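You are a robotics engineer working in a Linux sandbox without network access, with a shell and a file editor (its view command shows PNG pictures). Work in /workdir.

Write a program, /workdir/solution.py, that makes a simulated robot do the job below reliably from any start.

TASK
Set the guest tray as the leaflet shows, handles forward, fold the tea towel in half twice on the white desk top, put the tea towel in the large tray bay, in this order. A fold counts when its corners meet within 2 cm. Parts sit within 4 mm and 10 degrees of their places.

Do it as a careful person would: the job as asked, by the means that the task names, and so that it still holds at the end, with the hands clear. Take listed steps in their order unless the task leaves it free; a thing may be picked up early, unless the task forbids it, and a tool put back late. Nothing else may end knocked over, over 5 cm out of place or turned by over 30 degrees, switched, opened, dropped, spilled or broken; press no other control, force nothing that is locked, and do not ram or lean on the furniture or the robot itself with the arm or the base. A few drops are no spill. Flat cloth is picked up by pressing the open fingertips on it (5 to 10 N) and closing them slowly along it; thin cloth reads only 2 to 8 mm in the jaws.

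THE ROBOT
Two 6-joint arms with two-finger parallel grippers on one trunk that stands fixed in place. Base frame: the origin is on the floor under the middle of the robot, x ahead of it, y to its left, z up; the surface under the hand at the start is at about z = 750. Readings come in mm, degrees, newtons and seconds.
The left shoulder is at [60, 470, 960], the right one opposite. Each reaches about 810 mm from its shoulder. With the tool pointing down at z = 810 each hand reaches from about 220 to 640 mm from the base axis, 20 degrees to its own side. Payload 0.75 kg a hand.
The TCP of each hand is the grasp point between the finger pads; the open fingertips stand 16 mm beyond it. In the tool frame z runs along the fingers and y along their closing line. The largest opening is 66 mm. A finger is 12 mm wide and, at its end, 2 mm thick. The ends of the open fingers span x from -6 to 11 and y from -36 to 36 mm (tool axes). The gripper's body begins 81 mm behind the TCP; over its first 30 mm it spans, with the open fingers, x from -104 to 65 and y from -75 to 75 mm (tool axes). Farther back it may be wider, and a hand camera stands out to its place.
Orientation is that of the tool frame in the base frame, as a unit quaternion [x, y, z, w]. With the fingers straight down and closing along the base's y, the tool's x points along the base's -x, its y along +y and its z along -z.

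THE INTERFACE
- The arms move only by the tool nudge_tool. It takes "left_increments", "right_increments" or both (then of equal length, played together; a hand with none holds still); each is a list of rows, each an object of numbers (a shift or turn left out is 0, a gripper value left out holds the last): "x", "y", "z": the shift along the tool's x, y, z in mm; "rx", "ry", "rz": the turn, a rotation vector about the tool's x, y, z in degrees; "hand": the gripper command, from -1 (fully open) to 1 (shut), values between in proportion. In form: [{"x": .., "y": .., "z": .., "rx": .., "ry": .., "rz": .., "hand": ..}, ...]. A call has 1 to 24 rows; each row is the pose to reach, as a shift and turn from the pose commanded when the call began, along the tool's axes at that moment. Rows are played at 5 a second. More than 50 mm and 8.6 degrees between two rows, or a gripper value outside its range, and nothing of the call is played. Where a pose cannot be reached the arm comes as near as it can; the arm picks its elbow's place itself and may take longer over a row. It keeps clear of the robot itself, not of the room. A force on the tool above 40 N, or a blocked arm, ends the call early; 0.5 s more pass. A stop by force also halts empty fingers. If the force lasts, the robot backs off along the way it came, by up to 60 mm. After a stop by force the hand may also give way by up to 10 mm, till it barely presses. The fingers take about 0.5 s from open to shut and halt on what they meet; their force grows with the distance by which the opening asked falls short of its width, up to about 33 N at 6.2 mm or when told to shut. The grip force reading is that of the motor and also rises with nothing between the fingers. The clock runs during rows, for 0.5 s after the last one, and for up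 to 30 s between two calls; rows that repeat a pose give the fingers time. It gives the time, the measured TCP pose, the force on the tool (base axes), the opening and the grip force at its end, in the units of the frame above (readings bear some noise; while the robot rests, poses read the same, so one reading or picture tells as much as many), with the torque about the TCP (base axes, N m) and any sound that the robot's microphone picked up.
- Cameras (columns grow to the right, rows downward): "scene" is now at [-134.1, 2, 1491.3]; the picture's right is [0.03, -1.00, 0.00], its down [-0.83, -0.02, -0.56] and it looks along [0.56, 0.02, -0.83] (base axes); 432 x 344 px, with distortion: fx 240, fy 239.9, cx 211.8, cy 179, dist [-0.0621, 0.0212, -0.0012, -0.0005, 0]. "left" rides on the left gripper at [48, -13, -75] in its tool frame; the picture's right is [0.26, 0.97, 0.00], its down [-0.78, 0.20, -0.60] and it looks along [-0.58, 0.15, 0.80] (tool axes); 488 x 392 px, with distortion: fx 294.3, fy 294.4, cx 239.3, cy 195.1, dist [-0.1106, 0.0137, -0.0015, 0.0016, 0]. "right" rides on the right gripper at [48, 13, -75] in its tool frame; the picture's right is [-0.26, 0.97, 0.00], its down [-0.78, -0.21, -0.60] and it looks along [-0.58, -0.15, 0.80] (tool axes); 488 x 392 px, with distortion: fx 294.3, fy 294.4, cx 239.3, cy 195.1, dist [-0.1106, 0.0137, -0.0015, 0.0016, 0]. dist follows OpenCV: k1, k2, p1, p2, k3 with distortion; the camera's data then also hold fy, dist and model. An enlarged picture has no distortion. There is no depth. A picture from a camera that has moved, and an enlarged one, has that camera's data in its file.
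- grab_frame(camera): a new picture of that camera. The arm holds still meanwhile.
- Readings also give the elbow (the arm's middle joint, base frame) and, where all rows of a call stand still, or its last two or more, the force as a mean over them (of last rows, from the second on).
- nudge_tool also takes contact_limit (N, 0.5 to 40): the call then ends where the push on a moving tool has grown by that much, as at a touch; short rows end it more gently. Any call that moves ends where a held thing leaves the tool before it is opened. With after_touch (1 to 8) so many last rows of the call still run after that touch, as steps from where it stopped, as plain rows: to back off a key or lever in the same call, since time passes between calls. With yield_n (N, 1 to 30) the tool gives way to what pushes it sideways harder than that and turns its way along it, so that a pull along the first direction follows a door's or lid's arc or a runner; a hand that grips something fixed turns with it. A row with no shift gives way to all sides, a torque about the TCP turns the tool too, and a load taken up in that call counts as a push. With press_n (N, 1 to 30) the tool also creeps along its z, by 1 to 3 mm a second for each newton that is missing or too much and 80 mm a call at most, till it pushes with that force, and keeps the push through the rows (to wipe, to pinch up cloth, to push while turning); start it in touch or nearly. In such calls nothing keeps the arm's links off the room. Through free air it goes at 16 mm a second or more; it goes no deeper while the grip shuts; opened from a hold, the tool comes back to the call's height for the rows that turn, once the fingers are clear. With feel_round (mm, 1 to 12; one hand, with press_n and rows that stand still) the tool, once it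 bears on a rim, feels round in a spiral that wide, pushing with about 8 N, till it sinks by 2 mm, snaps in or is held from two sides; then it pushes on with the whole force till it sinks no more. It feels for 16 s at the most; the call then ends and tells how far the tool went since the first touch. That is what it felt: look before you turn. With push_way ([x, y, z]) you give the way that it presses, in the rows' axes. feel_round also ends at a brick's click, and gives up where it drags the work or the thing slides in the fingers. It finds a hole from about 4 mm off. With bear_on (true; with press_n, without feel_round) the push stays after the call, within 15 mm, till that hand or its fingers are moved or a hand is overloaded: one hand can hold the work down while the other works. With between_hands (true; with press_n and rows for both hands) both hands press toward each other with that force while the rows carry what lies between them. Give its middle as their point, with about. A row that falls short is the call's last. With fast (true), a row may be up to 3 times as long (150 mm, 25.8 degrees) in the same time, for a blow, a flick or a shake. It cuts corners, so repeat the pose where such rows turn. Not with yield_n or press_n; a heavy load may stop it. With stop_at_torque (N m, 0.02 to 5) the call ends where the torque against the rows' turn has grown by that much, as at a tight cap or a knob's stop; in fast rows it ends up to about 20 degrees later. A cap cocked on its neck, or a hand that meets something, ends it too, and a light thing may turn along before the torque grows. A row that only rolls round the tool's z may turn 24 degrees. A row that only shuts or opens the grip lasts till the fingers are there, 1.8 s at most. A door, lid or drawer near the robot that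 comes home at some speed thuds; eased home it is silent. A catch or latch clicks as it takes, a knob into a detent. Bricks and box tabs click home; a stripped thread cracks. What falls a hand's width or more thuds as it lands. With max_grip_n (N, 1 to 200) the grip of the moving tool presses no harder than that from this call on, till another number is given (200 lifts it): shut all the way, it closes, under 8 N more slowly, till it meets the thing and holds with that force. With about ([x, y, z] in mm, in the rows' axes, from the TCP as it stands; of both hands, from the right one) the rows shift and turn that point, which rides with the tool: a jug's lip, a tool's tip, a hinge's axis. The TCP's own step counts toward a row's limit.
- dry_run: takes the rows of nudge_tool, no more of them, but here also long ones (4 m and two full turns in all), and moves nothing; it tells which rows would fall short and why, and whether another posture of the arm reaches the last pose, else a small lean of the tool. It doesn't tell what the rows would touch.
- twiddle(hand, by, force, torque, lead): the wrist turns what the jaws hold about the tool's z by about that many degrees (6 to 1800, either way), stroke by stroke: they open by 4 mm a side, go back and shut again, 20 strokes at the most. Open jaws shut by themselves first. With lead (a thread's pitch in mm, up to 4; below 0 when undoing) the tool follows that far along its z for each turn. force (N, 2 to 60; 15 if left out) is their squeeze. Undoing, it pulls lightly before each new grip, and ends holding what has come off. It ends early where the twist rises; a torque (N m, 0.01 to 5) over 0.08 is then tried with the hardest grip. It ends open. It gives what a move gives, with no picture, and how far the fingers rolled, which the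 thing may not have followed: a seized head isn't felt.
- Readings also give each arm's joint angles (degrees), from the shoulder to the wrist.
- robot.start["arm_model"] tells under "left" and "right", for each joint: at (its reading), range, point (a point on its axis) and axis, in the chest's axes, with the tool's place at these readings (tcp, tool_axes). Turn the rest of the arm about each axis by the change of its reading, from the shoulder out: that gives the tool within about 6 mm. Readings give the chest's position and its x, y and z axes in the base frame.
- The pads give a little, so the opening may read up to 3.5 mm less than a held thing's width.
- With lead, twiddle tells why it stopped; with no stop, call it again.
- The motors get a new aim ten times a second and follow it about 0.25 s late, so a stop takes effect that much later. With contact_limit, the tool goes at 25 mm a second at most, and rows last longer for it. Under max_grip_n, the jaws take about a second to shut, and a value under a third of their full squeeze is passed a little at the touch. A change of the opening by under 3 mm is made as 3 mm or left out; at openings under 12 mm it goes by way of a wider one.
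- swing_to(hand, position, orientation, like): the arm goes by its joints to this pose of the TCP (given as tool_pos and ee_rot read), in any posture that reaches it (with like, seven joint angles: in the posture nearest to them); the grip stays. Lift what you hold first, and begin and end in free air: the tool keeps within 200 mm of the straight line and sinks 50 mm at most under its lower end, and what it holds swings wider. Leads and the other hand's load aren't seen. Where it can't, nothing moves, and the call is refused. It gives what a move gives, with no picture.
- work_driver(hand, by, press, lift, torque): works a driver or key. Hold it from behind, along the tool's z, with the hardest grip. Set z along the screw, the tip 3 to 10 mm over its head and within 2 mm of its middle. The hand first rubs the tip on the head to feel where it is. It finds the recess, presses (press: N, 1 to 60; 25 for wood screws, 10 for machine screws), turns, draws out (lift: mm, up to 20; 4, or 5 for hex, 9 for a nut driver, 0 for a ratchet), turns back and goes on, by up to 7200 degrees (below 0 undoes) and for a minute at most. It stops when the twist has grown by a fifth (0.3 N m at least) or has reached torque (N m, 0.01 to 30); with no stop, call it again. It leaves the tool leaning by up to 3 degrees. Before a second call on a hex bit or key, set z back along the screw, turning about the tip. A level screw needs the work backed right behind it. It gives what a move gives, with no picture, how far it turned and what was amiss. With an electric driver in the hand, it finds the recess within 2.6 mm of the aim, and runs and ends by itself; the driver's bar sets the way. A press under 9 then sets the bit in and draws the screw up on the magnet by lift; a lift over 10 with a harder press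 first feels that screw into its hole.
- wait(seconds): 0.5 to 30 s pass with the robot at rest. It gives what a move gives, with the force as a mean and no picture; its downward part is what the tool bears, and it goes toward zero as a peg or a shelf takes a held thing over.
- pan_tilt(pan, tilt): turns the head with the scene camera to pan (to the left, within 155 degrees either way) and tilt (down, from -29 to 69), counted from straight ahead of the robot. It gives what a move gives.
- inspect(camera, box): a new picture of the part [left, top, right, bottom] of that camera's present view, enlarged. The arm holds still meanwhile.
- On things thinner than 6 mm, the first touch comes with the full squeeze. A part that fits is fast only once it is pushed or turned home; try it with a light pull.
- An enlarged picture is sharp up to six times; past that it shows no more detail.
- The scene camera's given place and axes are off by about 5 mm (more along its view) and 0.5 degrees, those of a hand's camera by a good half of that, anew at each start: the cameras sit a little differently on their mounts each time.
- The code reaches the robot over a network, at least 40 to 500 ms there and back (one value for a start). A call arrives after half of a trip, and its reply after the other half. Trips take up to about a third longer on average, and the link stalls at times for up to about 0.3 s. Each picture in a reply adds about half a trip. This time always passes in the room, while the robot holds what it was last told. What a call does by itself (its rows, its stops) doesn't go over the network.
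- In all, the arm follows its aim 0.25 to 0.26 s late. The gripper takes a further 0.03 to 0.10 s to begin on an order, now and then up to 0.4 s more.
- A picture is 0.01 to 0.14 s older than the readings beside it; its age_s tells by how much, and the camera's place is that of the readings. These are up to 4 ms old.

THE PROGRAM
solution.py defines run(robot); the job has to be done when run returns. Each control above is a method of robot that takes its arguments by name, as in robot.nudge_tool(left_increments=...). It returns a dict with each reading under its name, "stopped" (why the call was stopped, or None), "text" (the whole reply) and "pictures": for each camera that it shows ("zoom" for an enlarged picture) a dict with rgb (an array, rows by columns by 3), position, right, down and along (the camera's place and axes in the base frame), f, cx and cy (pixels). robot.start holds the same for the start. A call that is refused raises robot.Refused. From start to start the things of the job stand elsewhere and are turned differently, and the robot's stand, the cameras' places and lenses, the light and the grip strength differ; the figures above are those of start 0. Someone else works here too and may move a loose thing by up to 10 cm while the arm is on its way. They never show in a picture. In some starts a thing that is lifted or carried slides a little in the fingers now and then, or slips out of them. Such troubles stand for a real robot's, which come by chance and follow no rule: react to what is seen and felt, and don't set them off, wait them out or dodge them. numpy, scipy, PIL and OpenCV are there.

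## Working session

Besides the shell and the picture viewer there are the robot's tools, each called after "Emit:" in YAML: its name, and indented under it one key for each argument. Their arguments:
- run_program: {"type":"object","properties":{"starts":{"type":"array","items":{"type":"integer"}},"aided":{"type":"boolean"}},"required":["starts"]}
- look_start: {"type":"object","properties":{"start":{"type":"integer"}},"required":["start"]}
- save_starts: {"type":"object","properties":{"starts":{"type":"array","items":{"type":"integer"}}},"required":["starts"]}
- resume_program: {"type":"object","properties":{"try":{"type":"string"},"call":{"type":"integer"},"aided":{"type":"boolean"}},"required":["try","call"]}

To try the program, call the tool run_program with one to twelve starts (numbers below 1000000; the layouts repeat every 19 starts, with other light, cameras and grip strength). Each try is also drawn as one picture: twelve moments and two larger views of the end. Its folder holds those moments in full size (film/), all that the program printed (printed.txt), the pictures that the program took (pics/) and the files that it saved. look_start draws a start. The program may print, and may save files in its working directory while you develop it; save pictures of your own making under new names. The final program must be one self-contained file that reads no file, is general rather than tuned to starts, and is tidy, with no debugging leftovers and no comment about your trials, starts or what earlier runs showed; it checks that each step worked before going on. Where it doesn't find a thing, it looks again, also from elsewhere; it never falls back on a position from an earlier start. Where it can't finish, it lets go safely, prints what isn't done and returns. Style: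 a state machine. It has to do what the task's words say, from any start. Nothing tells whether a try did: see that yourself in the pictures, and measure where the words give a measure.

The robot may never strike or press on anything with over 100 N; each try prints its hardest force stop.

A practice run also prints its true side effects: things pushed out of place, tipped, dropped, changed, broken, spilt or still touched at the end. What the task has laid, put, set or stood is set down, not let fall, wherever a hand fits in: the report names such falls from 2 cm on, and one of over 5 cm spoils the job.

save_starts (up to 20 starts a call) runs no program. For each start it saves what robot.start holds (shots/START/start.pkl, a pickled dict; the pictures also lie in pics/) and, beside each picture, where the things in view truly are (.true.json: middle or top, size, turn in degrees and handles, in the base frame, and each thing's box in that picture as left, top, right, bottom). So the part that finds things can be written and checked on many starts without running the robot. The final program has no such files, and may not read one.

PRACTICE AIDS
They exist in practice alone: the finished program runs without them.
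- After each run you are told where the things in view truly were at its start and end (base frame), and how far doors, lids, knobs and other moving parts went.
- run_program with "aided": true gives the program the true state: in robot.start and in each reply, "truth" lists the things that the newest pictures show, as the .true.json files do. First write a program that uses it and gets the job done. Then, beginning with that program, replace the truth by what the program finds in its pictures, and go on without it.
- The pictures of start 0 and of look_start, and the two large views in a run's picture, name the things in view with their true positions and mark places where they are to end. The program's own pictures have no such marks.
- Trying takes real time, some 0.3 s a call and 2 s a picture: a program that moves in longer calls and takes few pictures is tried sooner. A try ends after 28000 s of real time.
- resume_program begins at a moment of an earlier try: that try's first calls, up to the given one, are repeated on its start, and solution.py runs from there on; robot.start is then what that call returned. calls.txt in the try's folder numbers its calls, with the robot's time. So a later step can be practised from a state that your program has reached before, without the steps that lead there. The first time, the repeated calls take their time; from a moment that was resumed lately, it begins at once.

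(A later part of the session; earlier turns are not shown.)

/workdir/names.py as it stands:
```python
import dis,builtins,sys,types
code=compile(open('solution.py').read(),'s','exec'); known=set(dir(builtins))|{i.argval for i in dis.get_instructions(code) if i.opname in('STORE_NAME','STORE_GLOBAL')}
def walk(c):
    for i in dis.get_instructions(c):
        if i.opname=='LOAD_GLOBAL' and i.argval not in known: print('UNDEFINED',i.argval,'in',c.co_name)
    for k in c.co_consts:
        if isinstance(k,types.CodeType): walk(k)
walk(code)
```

```bash
cd /workdir && cat src/g_job.py && cat mk.sh && cat p3.py && cat p4.py && cat p5.py
```

```text
# --------------------------------------------------------- the state machine

MOST_TROUBLES, MOST_ATTEMPTS = 10, 4
HEAD_VIEWS = ((-14, 52), (14, 52), (0, 60), (0, 46))
TASKS = ("setting the tray", "folding the towel", "putting the towel in the large bay")


class Job:
    """Each state does one step, and names the state that comes next."""

    def __init__(self, robot):
        self.cell = Cell(robot)
        self.world, self.parts, self.towel = self.cell.world, Parts(self.cell), Towel(self.cell)
        self.mishaps = (Trouble, robot.Refused, ValueError)
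        self.troubles, self.attempts, self.checkpoint = 0, {}, self.survey
        self.done = dict.fromkeys(TASKS, False)

    def attempt(self, step):
        """How often a step has been tried before; it is given up after a few."""
        self.attempts[step] = self.attempts.get(step, -1) + 1
        if self.attempts[step] >= MOST_ATTEMPTS:
            raise GiveUp(f"{step} did not work")
        return self.attempts[step]

    def survey(self):
        cell = self.cell
        cell.make_way()
        cell.find_rings()
        cell.find_leaflet()
        cell.find_things(self.world.holders + self.world.cups)
        for arm in cell.arms.values():
            cell.make_way(arm)
            cell.calibrate(arm)
        return self.check_tray

    def look_elsewhere(self):
        attempt = self.attempt("looking from elsewhere")
        if self.checkpoint == self.check_tray:
            self.cell.search_by_hand()
        if self.checkpoint != self.check_tray or not all(thing.found for thing in self.world.things):
            self.cell.turn_head(*HEAD_VIEWS[attempt])
        return self.checkpoint

    def check_tray(self):
        parts, holders = self.parts, self.world.holders
        self.checkpoint = self.check_tray
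        self.cell.check_things()
        for thing in holders + self.world.cups:
            if not thing.found:
                raise Lost(f"the {thing} is not to be seen")
        self.done[TASKS[0]] = parts.all_set()
        if self.done[TASKS[0]]:
            return self.check_towel
        return self.set_cup if all(map(parts.is_set, holders)) else self.set_holder

    def set_holder(self):
        parts = self.parts
        for holder in self.world.holders:
            if not parts.is_set(holder):
                cup = self.world.cup_in(holder)
                parts.hop(cup or holder, parts.free_spot(cup) if cup else parts.place_in_ring(holder))
                return self.set_holder
        return self.check_tray

    def set_cup(self):
        parts, world = self.parts, self.world
        placed = [world.cup_in(holder) for holder in world.holders]
        if all(placed) or not all(map(parts.is_set, world.holders)):
            return self.check_tray
        seat = world.foot(world.holders[placed.index(None)]) * LEVEL + (TRAY_FLOOR + CUP_SEAT) * UP
        free = [cup for cup in world.cups if cup not in placed]
        parts.hop(min(free, key=lambda cup: np.linalg.norm(world.foot(cup) - seat)), pose(seat))
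        return self.set_cup

    def check_towel(self):
        towel, self.checkpoint = self.towel, self.check_towel
        shape = towel.survey()
        if shape is None:
            return self.check_all
        self.done[TASKS[1]] = shape.length < TOWEL_LENGTH / 2 + 50 and shape.width < TOWEL_WIDTH / 2 + 50
        if self.done[TASKS[1]]:
            return self.open_cuff if towel.has_cuff() and self.attempts.get("opening the cuff") != 2 else self.move_to_bay
        if shape is towel.flat:
            return self.slide_towel if towel.wanted_shift()[0] > 16 and "sliding" not in self.attempts else self.carry_middle
        if shape.length > TOWEL_LENGTH - 50 and shape.width < TOWEL_WIDTH - 50:
            return self.lay_near_flap if shape.flap(-1) else self.lay_far_flap if shape.flap(1) else self.fold_across
        raise GiveUp("the towel is crumpled")

    def slide_towel(self):
        self.attempt("sliding")
        self.towel.slide()
        return self.check_towel

    def carry_middle(self):
        self.towel.carry_middle(self.attempt("carrying the towel's middle over"))
        return self.check_towel

    def lay_far_flap(self):
        self.towel.lay_flap(1, self.attempt("laying the far corner"))
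        return self.check_towel

    def lay_near_flap(self):
        self.towel.lay_flap(-1, self.attempt("laying the near corner"))
        return self.check_towel

    def fold_across(self):
        self.towel.fold_across(self.attempt("the second fold"))
        return self.check_towel

    def open_cuff(self):
        self.towel.open_cuff(self.attempt("opening the cuff"))
        return self.check_towel

    def move_to_bay(self):
        self.cell.touch_tray(4)
        self.cell.check_things()
        self.towel.move_to_bay(self.attempt("moving the towel to the tray"))
        return self.check_towel

    def check_all(self):
        self.cell.check_things()
        self.done[TASKS[0]], self.done[TASKS[2]] = self.parts.all_set(), self.towel.lies_in_bay()
        return None

    def let_go(self):
        """Put down whatever a hand holds, and lift both hands clear."""
        with suppress(*self.mishaps):
            self.parts.put_aside()
        for arm in self.cell.arms.values():
            with suppress(*self.mishaps):
                if arm.opening < 64:
                    arm.jaws(*[32 if arm.opening < 12 else 66] * 3)
                if arm.tool()[2, 3] < DESK + 110:
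                    arm.line(arm.within_reach(raised(arm.tool(), 45)), 12)

    def recover(self, trouble):
        self.troubles += 1
        self.let_go()
        self.cell.touch_tray(3)
        if self.troubles >= MOST_TROUBLES or isinstance(trouble, GiveUp):
            return None
        return self.look_elsewhere if isinstance(trouble, Lost) else self.checkpoint

    def run(self):
        state = self.survey
        while state:
            try:
                state = state()
            except self.mishaps as trouble:
                print(f"{state.__name__}: {trouble}")
                state = self.recover(trouble)
        left = [task for task in TASKS if not self.done[task]]
        print("Not done: " + ", ".join(left) if left else "All done.")


def run(robot):
    Job(robot).run()
cd /workdir; cat src/[a-z]_*.py dev1.py "$@" > solution.py; python3 names.py; date
import os
NUMBER=int(os.getcwd().split('start')[-1]) if 'start' in os.getcwd() else 0
def spy(cls,name,after,before=None):
    f=getattr(cls,name)
    def g(self,*a,**k):
        if before: before(self,*a,**k)
        r=f(self,*a,**k); after and after(self,r,*a,**k); return r
    setattr(cls,name,g)
def corners(robot):
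    for t in robot.truth or []:
        if t['name']=='tea towel': return np.array(t['own_corners'],float),t
    return np.zeros((4,3)),dict(lies_open=0,top_z=0)
SEEN=[]
def seen(T,r,*a):
    c,t=corners(T.cell.robot); dbg('  towel',len(LOG)-1,c.astype(int).tolist(),t['lies_open'],t['top_z']); SEEN.append((len(LOG)-1,r.picture.camera,c)); pickle.dump(SEEN,open('seen.pkl','wb'))
spy(Towel,'look',seen)
def surveyed(T,s):
    c,t=corners(T.cell.robot)
    dbg('SURVEY',len(LOG)-1,c.astype(int).tolist(),'BAY' if s is None else f'{s.length:.0f}x{s.width:.0f}/{s.area/s.length/s.width:.2f} at {s.frame[:2,3]} {s.bearing:.0f}')
spy(Towel,'survey',surveyed)
spy(Sight,'match',lambda s,r,p,f,*a:dbg('    match',(inverse(f)@r[0])[:2,3],'%.1f fit %.2f'%(bearing((inverse(f)@r[0])[:3,0]),r[1])))
spy(ClothHand,'press',lambda s,r,t,*a:dbg('    pressed',len(LOG)-1,s.tips()-apply(t,TIPS),'roll %.1f'%np.degrees(s.arm.tool()[2,1])))
spy(ClothHand,'check_hold',None,lambda s:dbg('    hold',len(LOG)-1,s.tips(),s.arm.opening))
spy(ClothHand,'pinch',lambda s,r,*a:dbg('    closed',s.arm.opening))
for n in 'slide carry_middle lay_flap fold_across open_cuff move_to_bay'.split(): spy(Towel,n,None,lambda s,*a,n=n:dbg('STEP',n,*[x for x in a if np.isscalar(x)]))
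def towel_only(J):
    def survey():
        c=J.cell; c.make_way(); c.find_rings(); c.find_leaflet(); c.calibrate(c.arms['left']); c.world.x[c.world.arm['left'][12]]-=1.9; return J.check_towel
    J.survey=survey; J.cell.check_things=lambda:None; J.parts.all_set=lambda:True
spy(Towel,'top_miss',lambda s,r,c:dbg('  MISS',r[:2],'drag',0,'c3',apply(inverse(c),corners(s.cell.robot)[0][3])[:2]))
def stage(H,*a,**k):
    if STAGE: 
        H.cell.robot.grab_frame(camera='scene'); c=corners(H.cell.robot)[0]; u=unit((c.mean(0)-H.tips())*LEVEL); dbg('  STAGE',STAGE[0],*['(%d,%d)'%(round(w@u),round(w@np.cross(UP,u))) for w in c[:3]-c[3]])
STAGE=[]
spy(Towel,'move_to_bay',lambda *a:STAGE.clear(),lambda *a:STAGE.append('B'))
def variant(k): pass
def main(robot):
    J=Job(robot); towel_only(J); variant(NUMBER); J.run(); J.cell.make_way(); J.towel.look(box_corners((200,-200),(790,650)))
    c,t=corners(robot); dbg('END',c.astype(int).tolist(),robot.clock); print('gap',round(max(np.linalg.norm((a-b)[:2]) for a in c for b in c)))
STARTS=[551+k for k in (4,1,6,12,13,8,10,11,7,3,15,2)]
def variant(n):
    global END_BULGE,PAT
    k=STARTS.index(n); END_BULGE=(17,26,34)[k%3]; PAT=((0,9,3),(22,14,3))[k%2]
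    dbg('VARIANT',END_BULGE,'P',PAT[0])
def pat(self):
    hand,shape=self.hand,self.shape; opening,inset,force=PAT
    hand.press(hand.flat_reach(shape.point(shape.length-inset,inset)*LEVEL+(DESK+5)*UP,shape.bearing-45),opening,force); hand.lift(35)
Towel.pat=pat
spy(Towel,'pat',None,lambda s:dbg('STEP pat'))
_bay=Job.move_to_bay
def bay(self):
    if 'pat' in self.attempts: return _bay(self)
    self.attempt('pat'); self.towel.pat(); return self.check_towel
Job.move_to_bay=bay
def truth_of(robot,world,thing,off=np.zeros(3)):
    best=None
    for t in robot.truth or []:
        if t['name']==('small white cup' if thing.kind=='cup' else f'{thing.colour} cup holder'):
            c=np.array(t['centre'],float); h=t['yaw']-90
            if thing.kind=='holder': c=c-10.5*heading(h)
            c[2]=t['foot_top_z'][0]
            d=np.linalg.norm(c-world.foot(thing))
            if best is None or d<best[0]: best=d,c,h,t['tilt']
    return 'none' if best is None else f'est-true {world.foot(thing)-best[1]} handle {wrap(thing.handle()-best[2]):.0f} tilt true {best[3]} est {world.x[thing.slots[3:]]} z {best[1][2]} votes {thing.handle_votes.max():.1f}'
spy(Arm,'settle',lambda s,r,*a,**k:dbg('    settle',len(LOG)-1,r,'F',s.force))
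spy(Arm,'jaws',lambda s,r,*a,**k:dbg('    jaws',len(LOG)-1,a[-1],s.opening))
spy(Parts,'plan',lambda s,r,t,g:dbg(' plan',t,s.world.foot(t),round(t.handle()),'cost %.1f'%r[0],r[1].side,'lean %.0f'%np.degrees(-np.arcsin(r[2][2,0])),'turn %.0f'%bearing(-r[2][:3,0]),'to',r[3][:3,3],'%.0f'%bearing(r[3][:3,0])))
spy(Parts,'look',lambda s,r,a,t,*_:dbg('  look',t,truth_of(s.cell.robot,s.world,t)))
spy(Parts,'look_in_hand',lambda s,r:dbg('  in hand rim',apply(r,UP*s.in_hand[1].height),'axis',np.degrees(r[:3,2]),'h',np.degrees(r[:3,0]),truth_of(s.cell.robot,s.world,s.in_hand[1])))
for n in 'survey check_tray set_holder set_cup look_elsewhere check_all'.split(): spy(Job,n,None,lambda s,n=n:dbg('STATE',n,len(LOG)-1,round(s.cell.robot.clock)))
def prepare(J): pass
def main(robot):
    J=Job(robot); prepare(J); J.run(); W=J.world; P=J.parts
    J.cell.make_way(); J.towel.look(box_corners((200,-200),(790,650)))
    for t in W.holders+W.cups: dbg('FIN',t,truth_of(robot,W,t))
    c,t=corners(robot); dbg('END',c.astype(int).tolist(),robot.clock); print('gap',round(max(np.linalg.norm((a-b)[:2]) for a in c for b in c)))
```

```bash
cd /workdir && cat src/a_base.py src/c_cell.py
```

```text
"""Set the guest tray, fold the tea towel twice on the desk, and lay it in the large tray bay.

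`Job` is the state machine. It works through `Parts` (holders and cups) and `Towel`, which share a `Cell`:
the two arms and a `World`, a filter that learns the places of things and the errors of arms and cameras
from pictures. Lengths are in mm, angles in degrees, poses are 4 x 4 matrices in the base frame.
"""
from contextlib import suppress

import cv2
import numpy as np
from scipy.interpolate import PchipInterpolator

DESK = 750.0
UP, LEVEL = np.array([0.0, 0.0, 1.0]), np.array([1.0, 1.0, 0.0])
SIDES = ("left", "right")


class Trouble(Exception):
    """A step did not work out as planned."""


class Slip(Trouble):
    """Something has left the fingers."""


class Lost(Trouble):
    """Something is not to be seen."""


class GiveUp(Trouble):
    """The job cannot be finished."""


# ---------------------------------------------------------------- geometry

def turn(vector):
    """Rotation matrix of a rotation vector in degrees."""
    return cv2.Rodrigues(np.radians(np.asarray(vector, float)))[0]


def turn_vector(rotation):
    """Rotation vector, in degrees, of a rotation matrix."""
    skew = np.array([rotation[2, 1] - rotation[1, 2], rotation[0, 2] - rotation[2, 0],
                     rotation[1, 0] - rotation[0, 1]]) / 2
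    sine, cosine = np.linalg.norm(skew), (np.trace(rotation[:3, :3]) - 1) / 2
    if cosine < -0.9:
        return np.degrees(cv2.Rodrigues(np.ascontiguousarray(rotation[:3, :3]))[0].ravel())
    return np.degrees(skew * np.arctan2(sine, cosine) / max(sine, 1e-12))


def pose(position=(0, 0, 0), rotation=np.eye(3)):
    matrix = np.eye(4)
    matrix[:3, :3], matrix[:3, 3] = rotation, position
    return matrix


def small_pose(six):
    return pose(six[:3], turn(six[3:6]))


def inverse(matrix):
    return pose(-matrix[:3, 3] @ matrix[:3, :3], matrix[:3, :3].T)


def apply(matrix, points):
    return np.asarray(points, float) @ matrix[:3, :3].T + matrix[:3, 3]


def raised(matrix, height):
    return pose(matrix[:3, 3] + height * UP, matrix[:3, :3])


def spun(matrix, degrees):
    return matrix @ pose(rotation=turn([0, 0, degrees]))


def heading(degrees):
    """Level unit vector(s) of the given bearing(s)."""
    angle = np.radians(degrees)
    return np.stack([np.cos(angle), np.sin(angle), 0 * angle], -1)


def bearing(vector):
    return np.degrees(np.arctan2(vector[1], vector[0]))


def wrap(degrees):
    return (degrees + 180) % 360 - 180


def unit(vector):
    return vector / (np.linalg.norm(vector, axis=-1, keepdims=True) + 1e-12)


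def tool_pose(point, yaw, lean, at=(0, 0, 0)):
    """Pose that has the tool's point `at` on `point`, the fingers leaning toward `yaw`."""
    rotation = turn([0, 0, yaw]) @ turn([0, 180 - lean, 0])
    return pose(point - rotation @ np.asarray(at, float), rotation)


# -------------------------------------------------------------------- arms

SHOULDER = {"left": np.array([60.0, 470.0, 960.0]), "right": np.array([60.0, -470.0, 960.0])}
UPPER_ARM, FOREARM, HAND = np.array([59.55, 0.0, 300.0]), 300.0, 199.5
WRIST_TO_TOOL = turn([0, 90, 0])
JOINT_LOW = np.array([-120, -95, 16, -120, 14, -168])
JOINT_HIGH = np.array([120, 66, 170, 120, 120, 168])
LINK_WEIGHT = np.array([[0, 0, 0], [.8, .7, .9], [0, .7, .9], [0, 0, .9], [0, 0, .9], [0, 0, .9]]) * 9.81e-3


def chain(side, q):
    """Tool pose of the ideal arm and the torques that its weight puts on the joints."""
    frames = [turn([0, 0, q[0]])]
    for vector in ([0, q[1], 0], [0, q[2] - 90, 0], [q[3], 0, 0], [0, q[4], 0], [q[5], 0, 0]):
        frames.append(frames[-1] @ turn(vector))
    shoulder = SHOULDER[side]
    elbow = shoulder + frames[1] @ UPPER_ARM
    wrist = elbow + frames[2][:, 0] * FOREARM
    axes = np.array([frame[:, k] for frame, k in zip(frames, (2, 1, 1, 0, 1, 0))])
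    pivots = np.array([shoulder, shoulder, elbow, wrist, wrist, wrist])
    masses = np.array([.3 * shoulder + .7 * elbow, (elbow + wrist) / 2, wrist + 100 * axes[5]])
    lever = LINK_WEIGHT @ masses - LINK_WEIGHT.sum(1)[:, None] * pivots
    torque = lever[:, 0] * axes[:, 1] - lever[:, 1] * axes[:, 0]
    return pose(wrist + HAND * axes[5], frames[5] @ WRIST_TO_TOOL), torque


def joints_for(side, tool):
    """Joint angles of the ideal arm for a tool pose, or None beyond its reach."""
    wrist = tool[:3, 3] - HAND * tool[:3, 2] - SHOULDER[side]
    span, upper = np.linalg.norm(wrist), np.linalg.norm(UPPER_ARM)
    if not 30 < span < upper + FOREARM:
        return None
    at_shoulder = np.degrees(np.arccos((upper ** 2 + span ** 2 - FOREARM ** 2) / (2 * upper * span)))
    at_elbow = np.degrees(np.arccos((upper ** 2 + FOREARM ** 2 - span ** 2) / (2 * upper * FOREARM)))
    slant = np.degrees(np.arccos(wrist[2] / span)) - at_shoulder
    q1 = slant - np.degrees(np.arctan2(UPPER_ARM[0], UPPER_ARM[2]))
    pitch = slant + 90 - at_elbow
    m = (turn([0, 0, bearing(wrist)]) @ turn([0, pitch, 0])).T @ tool[:3, :3] @ WRIST_TO_TOOL.T
    wrist_angles = np.arctan2(m[1, 0], -m[2, 0]), np.arccos(np.clip(m[0, 0], -1, 1)), np.arctan2(m[0, 1], m[0, 2])
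    return np.r_[bearing(wrist), q1, pitch - q1 + 90, np.degrees(wrist_angles)]


def true_pose(side, q, errors):
    """Where the tool really is, given the arm's errors: joint zeros, flex, and seat of the base."""
    bent = q + errors[:6] + np.r_[0, errors[6:10], 0] * chain(side, q)[1]
    return base_error(side, errors) @ chain(side, bent)[0]


def base_error(side, errors):
    return pose(SHOULDER[side]) @ small_pose(errors[10:16]) @ pose(-SHOULDER[side])


def sag_and_slack(torque):
    """How far each soft joint sags under load, and how far friction holds it back."""
    sag = np.array([0, .1, 0, 0, .08, 0]) + np.array([0, .15, .125, 0, .5, 0]) * torque
    slack = np.array([.3, .12, 0, .12, .12, .35]) + np.array([0, .08, .13, 0, 0, 0]) * abs(torque)
    return sag, slack


class Arm:
    """Moves one arm to true poses, making up for its errors, sag and friction."""

    def __init__(self, robot, side, errors):
        self.robot, self.side, self.errors = robot, side, errors
        self.read(robot.start)
        self.aimed = self.q

    def read(self, reply):
        x, y, z, w = unit(np.array(reply[self.side + "_ee_rot"], float))
        angle = np.degrees(2 * np.arctan2(np.linalg.norm([x, y, z]), w))
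        self.q = joints_for(self.side, pose(reply[self.side + "_tool_pos"], turn(unit(np.array([x, y, z])) * angle)))
        self.opening = reply[self.side + "_opening"]
        self.force = np.array(reply[self.side + "_wrist_force"])

    def tool(self, q=None):
        return true_pose(self.side, self.q if q is None else q, self.errors())

    def solve(self, tool, rough=False):
        """Joint readings at which the tool really has this pose, or None."""
        errors = self.errors()
        q = joints_for(self.side, inverse(base_error(self.side, errors)) @ tool)
        if q is None:
            return None
        q = q - errors[:6]
        if not rough:
            q = q - np.r_[0, errors[6:10], 0] * chain(self.side, q)[1]
        q[5] = wrap(q[5])
        return q

    def margin(self, tool):
        """Degrees that the tightest joint has to spare at this pose."""
        q = self.solve(tool, rough=True)
        return -90.0 if q is None else min((q - JOINT_LOW).min(), (JOINT_HIGH - q).min())

    def ease(self, tool):
        """Like `margin`, but wary of a stretched elbow, where the arm is hard to steer."""
        q = self.solve(tool, rough=True)
        return -90.0 if q is None else min((q - JOINT_LOW).min() + 6, (JOINT_HIGH - q).min() + 6, q[2] - 22)

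    def within_reach(self, tool):
        """The pose, drawn toward the shoulder as far as the arm needs."""
        tool = tool.copy()
        for _ in range(40):
            if self.ease(tool) < 6:
                tool[:3, 3] += 4 * unit((SHOULDER[self.side] - tool[:3, 3]) * LEVEL)
        return tool

    def command(self, q, way=0):
        """The pose to ask for so that the joints get to q, turning this way against their friction."""
        sag, slack = sag_and_slack(chain(self.side, q)[1])
        return chain(self.side, q - sag + slack * way)[0]

    def send(self, rows, **options):
        reply = self.robot.nudge_tool(**{self.side + "_increments": rows}, **options)
        self.read(reply)
        if reply["stopped"]:
            kind = Slip if "left the tool" in reply["stopped"] else Trouble
            raise kind(f"the {self.side} arm was stopped: {reply['stopped']}")

    def play(self, path, **options):
        """Go through a list of joint readings, and end with no push left on the joints."""
        for part in np.array_split(np.array(path), -(-len(path) // 20)):
            origin = inverse(self.command(self.q + np.clip((self.aimed - self.q) / 2, -.3, .3)))
            last, way, commands = self.q, np.zeros(6), []
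            for q in part:
                turning = abs(q - last) > 0.05
                way, last = np.where(turning, np.sign(q - last), way), np.where(turning, q, last)
                commands.append(self.command(q, way))
            rows, self.aimed = [np.zeros(6)], part[-1]
            for command in commands + 2 * commands[-1:] + [self.command(self.aimed)]:
                row = np.r_[(origin @ command)[:3, 3], turn_vector(origin @ command)]
                length = np.linalg.norm((row - rows[-1]).reshape(2, 3), axis=1) / [48, 8.4]
                rows += list(np.linspace(rows[-1], row, int(length.max()) + 2)[1:])
            for first in range(1, len(rows), 24):
                steps = [inverse(small_pose(rows[first - 1])) @ small_pose(row) for row in rows[first:first + 24]]
                self.send([dict(zip(("x", "y", "z", "rx", "ry", "rz"), np.r_[step[:3, 3], turn_vector(step)].tolist()))
                           for step in steps], **options)
            if abs(self.q - self.aimed).max() > 12:
                raise Trouble(f"the {self.side} hand fell short of its aim")

    def paced(self, joints_at, speed):
        """Cut a path (a function on 0..1) into rows that start and end gently."""
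        marks = np.linspace(0, 1, 61)
        tools = [chain(self.side, joints_at(mark))[0] for mark in marks]
        steps = [inverse(a) @ b for a, b in zip(tools, tools[1:])]
        effort = np.cumsum([0] + [max(np.linalg.norm(step[:3, 3]) / speed,
                                      np.linalg.norm(turn_vector(step)) / 6.0, 1e-6) for step in steps])
        shares = np.cumsum(np.r_[.5, np.ones(int(effort[-1])), .5]) if effort[-1] > .5 else np.ones(1)
        return [joints_at(mark) for mark in np.interp(shares / shares[-1] * effort[-1], effort, marks)]

    def swing(self, route, speed=27.0):
        """Go by way of these joint readings, all joints turning evenly between them."""
        route = np.array(route)
        marks = np.cumsum(np.r_[0, abs(np.diff(route, axis=0)).max(1) + 1e-6])
        self.play(self.paced(lambda t: np.array([np.interp(t * marks[-1], marks, angles) for angles in route.T]), speed))

    def follow(self, tool_at, speed=20.0, **options):
        """Lead the tool from where it is along a path of true poses (a function on 0..1)."""
        def joints_at(t):
            q = self.solve(tool_at(t))
            if q is None:
                raise Trouble(f"the path is beyond the reach of the {self.side} arm")
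            return q
        lag = self.q - joints_at(0)
        self.play(self.paced(lambda t: joints_at(t) + (1 - t) ** 2 * lag, speed), **options)

    def line(self, goal, speed=20.0):
        start = self.tool()
        swivel = turn_vector(start[:3, :3].T @ goal[:3, :3])
        self.follow(lambda t: pose(start[:3, 3] + t * (goal - start)[:3, 3], start[:3, :3] @ turn(t * swivel)), speed)

    def settle(self, point, at=(0, 0, 0), within=1.0, tries=3, **options):
        """Bring the tool's point `at` onto a nearby `point`, by the shoulder and the wrist alone."""
        fine = np.eye(6)[[1, 3, 4]]
        for _ in range(tries):
            start = end = self.q
            if np.linalg.norm((point - apply(self.tool(), at)) * [1, 1, .4]) < within:
                break
            for _ in range(2):
                here = apply(self.tool(end), at)
                slopes = np.array([apply(self.tool(end + .1 * step), at) - here for step in fine]) / .1
                end = end + np.linalg.solve(slopes.T, point - here) @ fine
            end = np.where(abs(end - start) > .12, end, start)
            self.play(self.paced(lambda t: start + t * (end - start), 7), **options)
        return point - apply(self.tool(), at)

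    def jaws(self, *openings, drift=0.0, **options):
        """Set the jaws to these openings (mm), a row each; the tool drifts along its y by a share of the change."""
        self.send([{"hand": float(np.clip(1 - opening / 33, -1, 1)), "y": float(drift * (self.opening - opening))}
                   for opening in openings], **options)
        if drift:
            self.aimed = self.q


# --------------------------------------------------------------- work cell

TRAY_FLOOR, TRAY_RIM = DESK + 5, DESK + 20
PLATE_EDGE, PLATE_TOP = 190.0, 835.0
RINGS_TO_BAY, RINGS_TO_MIDDLE, TRAY_HALF = 171.0, 116.0, np.array([160.0, 145.0])
SEARCH_LOW, SEARCH_HIGH = np.array([180.0, -620.0]), np.array([800.0, 660.0])
SHEET_HALF_WIDTH, SHEET_LENGTH, SHEET_SLOPE = 210.0, 300.0, np.array([0.49, 0.0, 0.872])
SHEET_TO_WALL = 172.0
SEARCH_VIEWS = ((400, -300), (580, -330), (430, -40), (400, -500), (450, 300))


def box_corners(low, high, top=DESK + 70):
    return np.array([(x, y, z) for x in (low[0], high[0]) for y in (low[1], high[1]) for z in (DESK, top)])


def gripper_points(opening=66.0):
    """Points on the outside of the fingers and of the gripper's body, in the tool frame."""
    points = []
    for back in (0, 8, 16, 26, 36, 50, 65, 80, 97):
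        points += [(x, side * (opening / 2 + y), 16 - back) for side in (1, -1) for y in (0, 2.5 + .41 * back)
                   for x in np.linspace(max(-3 - .35 * back, -28), min(8.5 + .22 * back, 24), 3)]
    for x, y, z in (((-30, 30), 75, (-81, -115)), ((-104, -50), 27, (-84, -140)), ((36, 66), 30, (-66, -100)),
                    ((-40, 50), 38, (-115, -200))):
        points += [(a, b, c) for a in np.linspace(*x, 4) for b in np.linspace(-y, y, 2 + y // 10) for c in z]
    return np.array(points, float)


GRIPPER = gripper_points()


class Cell:
    """The two arms, the cameras, and what is known of the desk."""

    def __init__(self, robot):
        self.robot, self.world = robot, World()
        self.arms = {side: Arm(robot, side, lambda side=side: self.world.x[self.world.arm[side]]) for side in SIDES}
        self.overview = Picture("scene", robot.start["pictures"]["scene"])
        self.first_sights = {side: Picture(side, robot.start["pictures"][side], self.arms[side]) for side in SIDES}
        self.leaflet = None

    def photo(self, arm):
        picture = Picture(arm.side, self.robot.grab_frame(camera=arm.side)["pictures"][arm.side], arm)
        self.world.aim(picture)
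        return picture

    def zoom(self, points):
        """An enlarged scene picture that takes in these points."""
        self.world.aim(self.overview)
        pixels = np.clip(self.overview.pixels(points), 0, np.array(self.overview.light.shape[::-1]) - 1)
        box = [int(value) for value in np.r_[pixels.min(0), np.ceil(pixels.max(0))]]
        picture = Picture("scene", self.robot.inspect(camera="scene", box=box)["pictures"]["zoom"])
        self.world.aim(picture)
        return picture

    def turn_head(self, pan, tilt):
        self.robot.pan_tilt(pan=pan, tilt=tilt)
        self.overview = Picture("scene", self.robot.grab_frame(camera="scene")["pictures"]["scene"])

    def park(self, arm):
        """Take an arm up and aside, out of the scene camera's view."""
        outward = np.sign(SHOULDER[arm.side][1])
        aside = tool_pose(np.array([300, 540 * outward, DESK + 260]), 10 * outward, 0)
        if np.linalg.norm((arm.tool() - aside)[:3, 3]) > 30:
            self.travel(arm, aside)

    def make_way(self, arm=None):
        """Park every arm but this one."""
        for other in self.arms.values():
            if other is not arm:
                self.park(other)

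    def wall(self):
        """The x of the wall behind the desk, which the leaflet stands before."""
        return np.inf if self.leaflet is None else self.leaflet[0, 3] + SHEET_TO_WALL

    def clearance(self, points, but=(), floor=TRAY_RIM):
        """Least gap between the points (..., n, 3) and the floor, the robot's plate, the wall, the leaflet and the things."""
        world = self.world
        gaps = [points[..., 2] - floor, np.maximum(points[..., 0] - PLATE_EDGE, points[..., 2] - PLATE_TOP),
                self.wall() - points[..., 0]]
        for thing in world.holders + world.cups:
            if thing.found and thing not in but:
                offset = points - world.top(thing)
                gaps.append(np.maximum(np.linalg.norm(offset[..., :2], axis=-1) - thing.top_radius, offset[..., 2]))
                if thing.kind == "holder":
                    gaps.append(self.handle_gap(points, thing))
        if self.leaflet is not None:
            x, y, z = np.moveaxis(apply(inverse(self.leaflet), points), -1, 0)
            ahead = z * SHEET_SLOPE[0] - x * SHEET_SLOPE[2]
            gaps.append(np.max([ahead, abs(y) - SHEET_HALF_WIDTH, z - SHEET_LENGTH * SHEET_SLOPE[2]], 0) - 5)
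        return np.min(gaps, 0).min(-1)

    def handle_gap(self, points, holder):
        offset = points - self.world.top(holder) - 41 * heading(holder.handle())
        return np.maximum(np.linalg.norm(offset[..., :2], axis=-1) - 9, offset[..., 2])

    def travel(self, arm, goal, body=GRIPPER, but=()):
        """Move through free air to a pose, by the first of some routes that is clear."""
        start, end = arm.q, arm.solve(goal)
        if end is None:
            raise Trouble(f"a pose is beyond the reach of the {arm.side} arm")

        def gap(q):
            return self.clearance(apply(arm.tool(q), body), but)

        def lifted(q, height, back):
            tool = raised(arm.tool(q), height)
            tool[:2, 3] -= back * heading(q[0])[:2]
            return arm.solve(tool) if arm.margin(tool) > -8 else q

        wanted, rated = min(12, gap(start) - 2, gap(end) - 2), []
        for height, back in ((0, 0), (25, 0), (0, 50), (50, 0), (50, 60), (50, 130), (100, 30), (100, 130)):
            route = [start, lifted(start, height, back), lifted(end, height, back), end] if height + back else [start, end]
            least = min(gap(q) for a, b in zip(route, route[1:])
                        for q in np.linspace(a, b, 3 + int(abs(b - a).max() / 3)))
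            rated.append((least, route))
            if least >= wanted:
                break
        arm.swing(max(rated, key=lambda pair: pair[0])[1])

    def find_rings(self):
        """Find the tray by its four rings."""
        world, low, high = self.world, np.array([330.0, -260.0]), np.array([660.0, 320.0])
        for _ in range(2):
            picture = self.zoom(box_corners(low, high, DESK + 20))
            feet = [world.foot(ring) for ring in world.rings if world.spot(picture, ring, low, high, TRAY_FLOOR, .1)]
            if len(feet) < 2:
                low, high = SEARCH_LOW, SEARCH_HIGH
                continue
            low, high = np.min(feet, 0)[:2] - 110, np.max(feet, 0)[:2] + 110
        if len(world.learn(picture, world.rings)[0]) < 4:
            raise Lost("the tray's rings are not to be seen")

    def tray(self):
        """Pose of the tray: at the middle of the row of rings, x pointing away from the large bay."""
        feet = np.array([self.world.foot(ring) for ring in self.world.rings])
        row = np.linalg.svd(feet - feet.mean(0))[2][0]
        return pose(feet.mean(0), turn([0, 0, bearing(row * np.sign(row[1])) - 90]))

    def find_leaflet(self):
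        """Find the leaning sheet behind the tray by its outline: it is warmer in tone than the room."""
        middle = self.tray()[:3, 3] * [1, 1, 0] + [90, -70, DESK]
        picture = self.zoom(np.vstack([box_corners(middle - [60, 300, 0], middle + [0, 300, 0]), middle + [200, 0, 280]]))
        warmth = (picture.rgb[..., 0] - picture.rgb[..., 2]) / picture.light

        def outline(grow):
            corners = [side * (SHEET_HALF_WIDTH + grow) * heading(90) + up * SHEET_SLOPE for side, up in
                       ((1, -grow), (-1, -grow), (-1, SHEET_LENGTH + grow), (1, SHEET_LENGTH + grow))]
            return np.linspace(corners, np.roll(corners, 1, 0), 14)[1:-1].reshape(-1, 3)

        places, rated = middle + np.mgrid[-60:61:3, -120:121:3, 0:1].reshape(3, -1).T, []
        for yaw in range(-9, 10, 2):
            inside, outside = (sample(warmth, picture.pixels(places[:, None] + outline(grow) @ turn([0, 0, yaw]).T))
                               for grow in (-4, 4))
            scores = np.tanh((inside - outside) / .06).mean(1)
            rated.append((scores.max(), pose(places[np.argmax(scores)], turn([0, 0, yaw]))))
        score, self.leaflet = max(rated, key=lambda pair: pair[0])
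        if score < 0.25:
            raise Lost("the leaflet is not to be seen")

    def find_things(self, things):
        """Find holders and cups afresh, first beside the tray and then anywhere on the desk."""
        world, beside = self.world, self.tray()[1, 3] - 130
        for thing in things:
            thing.found = False
        for low, high in (((180, -600), (790, beside)), ((180, -640), (520, beside + 40)), ((450, -640), (800, beside + 40)),
                          ((180, beside - 40), (640, beside + 320)), ((180, beside + 240), (800, 660))):
            lost = [thing for thing in things if not thing.found]
            if not lost:
                break
            picture = self.zoom(box_corners(low, high))
            spotted = [thing for thing in lost if world.spot(picture, thing, low, high, DESK + 3, 3)]
            for thing in world.learn(picture, spotted + world.rings)[1]:
                thing.found = thing.kind == "ring"

    def search_by_hand(self):
        """Look down on the desk through the hands' cameras, for the holders and cups that the head does not see."""
        world = self.world
        for x, y in SEARCH_VIEWS:
            lost = [thing for thing in world.holders + world.cups if not thing.found]
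            if not lost:
                break
            arm, middle = self.arms["left" if y > 0 else "right"], np.array([x, y, DESK])
            self.make_way(arm)
            self.travel(arm, arm.within_reach(tool_pose(middle, bearing(middle - SHOULDER[arm.side]), 35, (-130, 0, 200))))
            picture = self.photo(arm)
            world.learn(picture, doubt=12)
            spotted = [thing for thing in lost if world.spot(picture, thing, middle - 170, middle + 170, DESK + 3, 3)]
            for thing in world.learn(picture, spotted)[1]:
                thing.found = False

    def touch_tray(self, shift):
        """Allow that a touch has slid the tray, and all that stands on it, by about `shift` mm."""
        world, to_tray = self.world, inverse(self.tray())
        world.jog([thing for thing in world.things if thing.found
                   and (abs(apply(to_tray, world.foot(thing))[:2] + [RINGS_TO_MIDDLE, 0]) < TRAY_HALF).all()], shift)

    def check_things(self):
        """Look over the desk from above, and find anew whatever is not where it was."""
        world, loose, missed = self.world, self.world.holders + self.world.cups, []
        self.make_way()
        for near_tray in (True, False):
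            group = [thing for thing in loose if thing.found and (world.foot(thing)[1] > self.tray()[1, 3] - 150) == near_tray]
            group += world.rings * near_tray
            if group:
                feet = np.array([world.foot(thing) for thing in group])
                missed += world.learn(self.zoom(box_corners(feet.min(0) - 60, feet.max(0) + 60)), group, near_tray)[1]
        for thing in loose:
            thing.found &= thing not in missed or bool(thing.kind == "holder" and world.cup_in(thing))
        self.find_things([thing for thing in loose if not thing.found])

    def calibrate(self, arm):
        """Show the rings to a hand's camera from several sides, to learn the errors of its arm."""
        world, tray, side = self.world, self.tray(), np.sign(SHOULDER[arm.side][1])
        world.seat_camera([self.first_sights[arm.side], self.photo(arm)])
        views = [(25, 0, 18, (-50, 0, 185)), (45, -85, 8, (-70, 0, 130)), (50, -40, 30, (-20, 0, 125)),
                 (70, 25, 0, (-60, 0, 150)), (30, -15, 5, (-200, 0, 190))]
        if arm.side == "left":
            views += [(60, -55, 25, (-190, 0, 300)), (60, -100, 25, (-170, 0, 290))]
        confirmed = 0
        for along, yaw, lean, at in views:
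            goal = tool_pose(apply(tray, (0, along * side, 0)), yaw * side, lean, at)
            for _ in range(20):
                if arm.margin(goal) < 12 or self.clearance(apply(goal, GRIPPER)) < 25:
                    goal[:3, 3] += 6 * unit(SHOULDER[arm.side] - goal[:3, 3])
            self.travel(arm, goal)
            picture = self.photo(arm)
            seen, _ = world.learn(picture, None if confirmed else world.rings, doubt=(64, 24, 12)[min(confirmed, 2)])
            confirmed += len(seen) >= 2
        if confirmed < 3:
            raise Trouble(f"the {arm.side} hand's camera did not find the rings")
```

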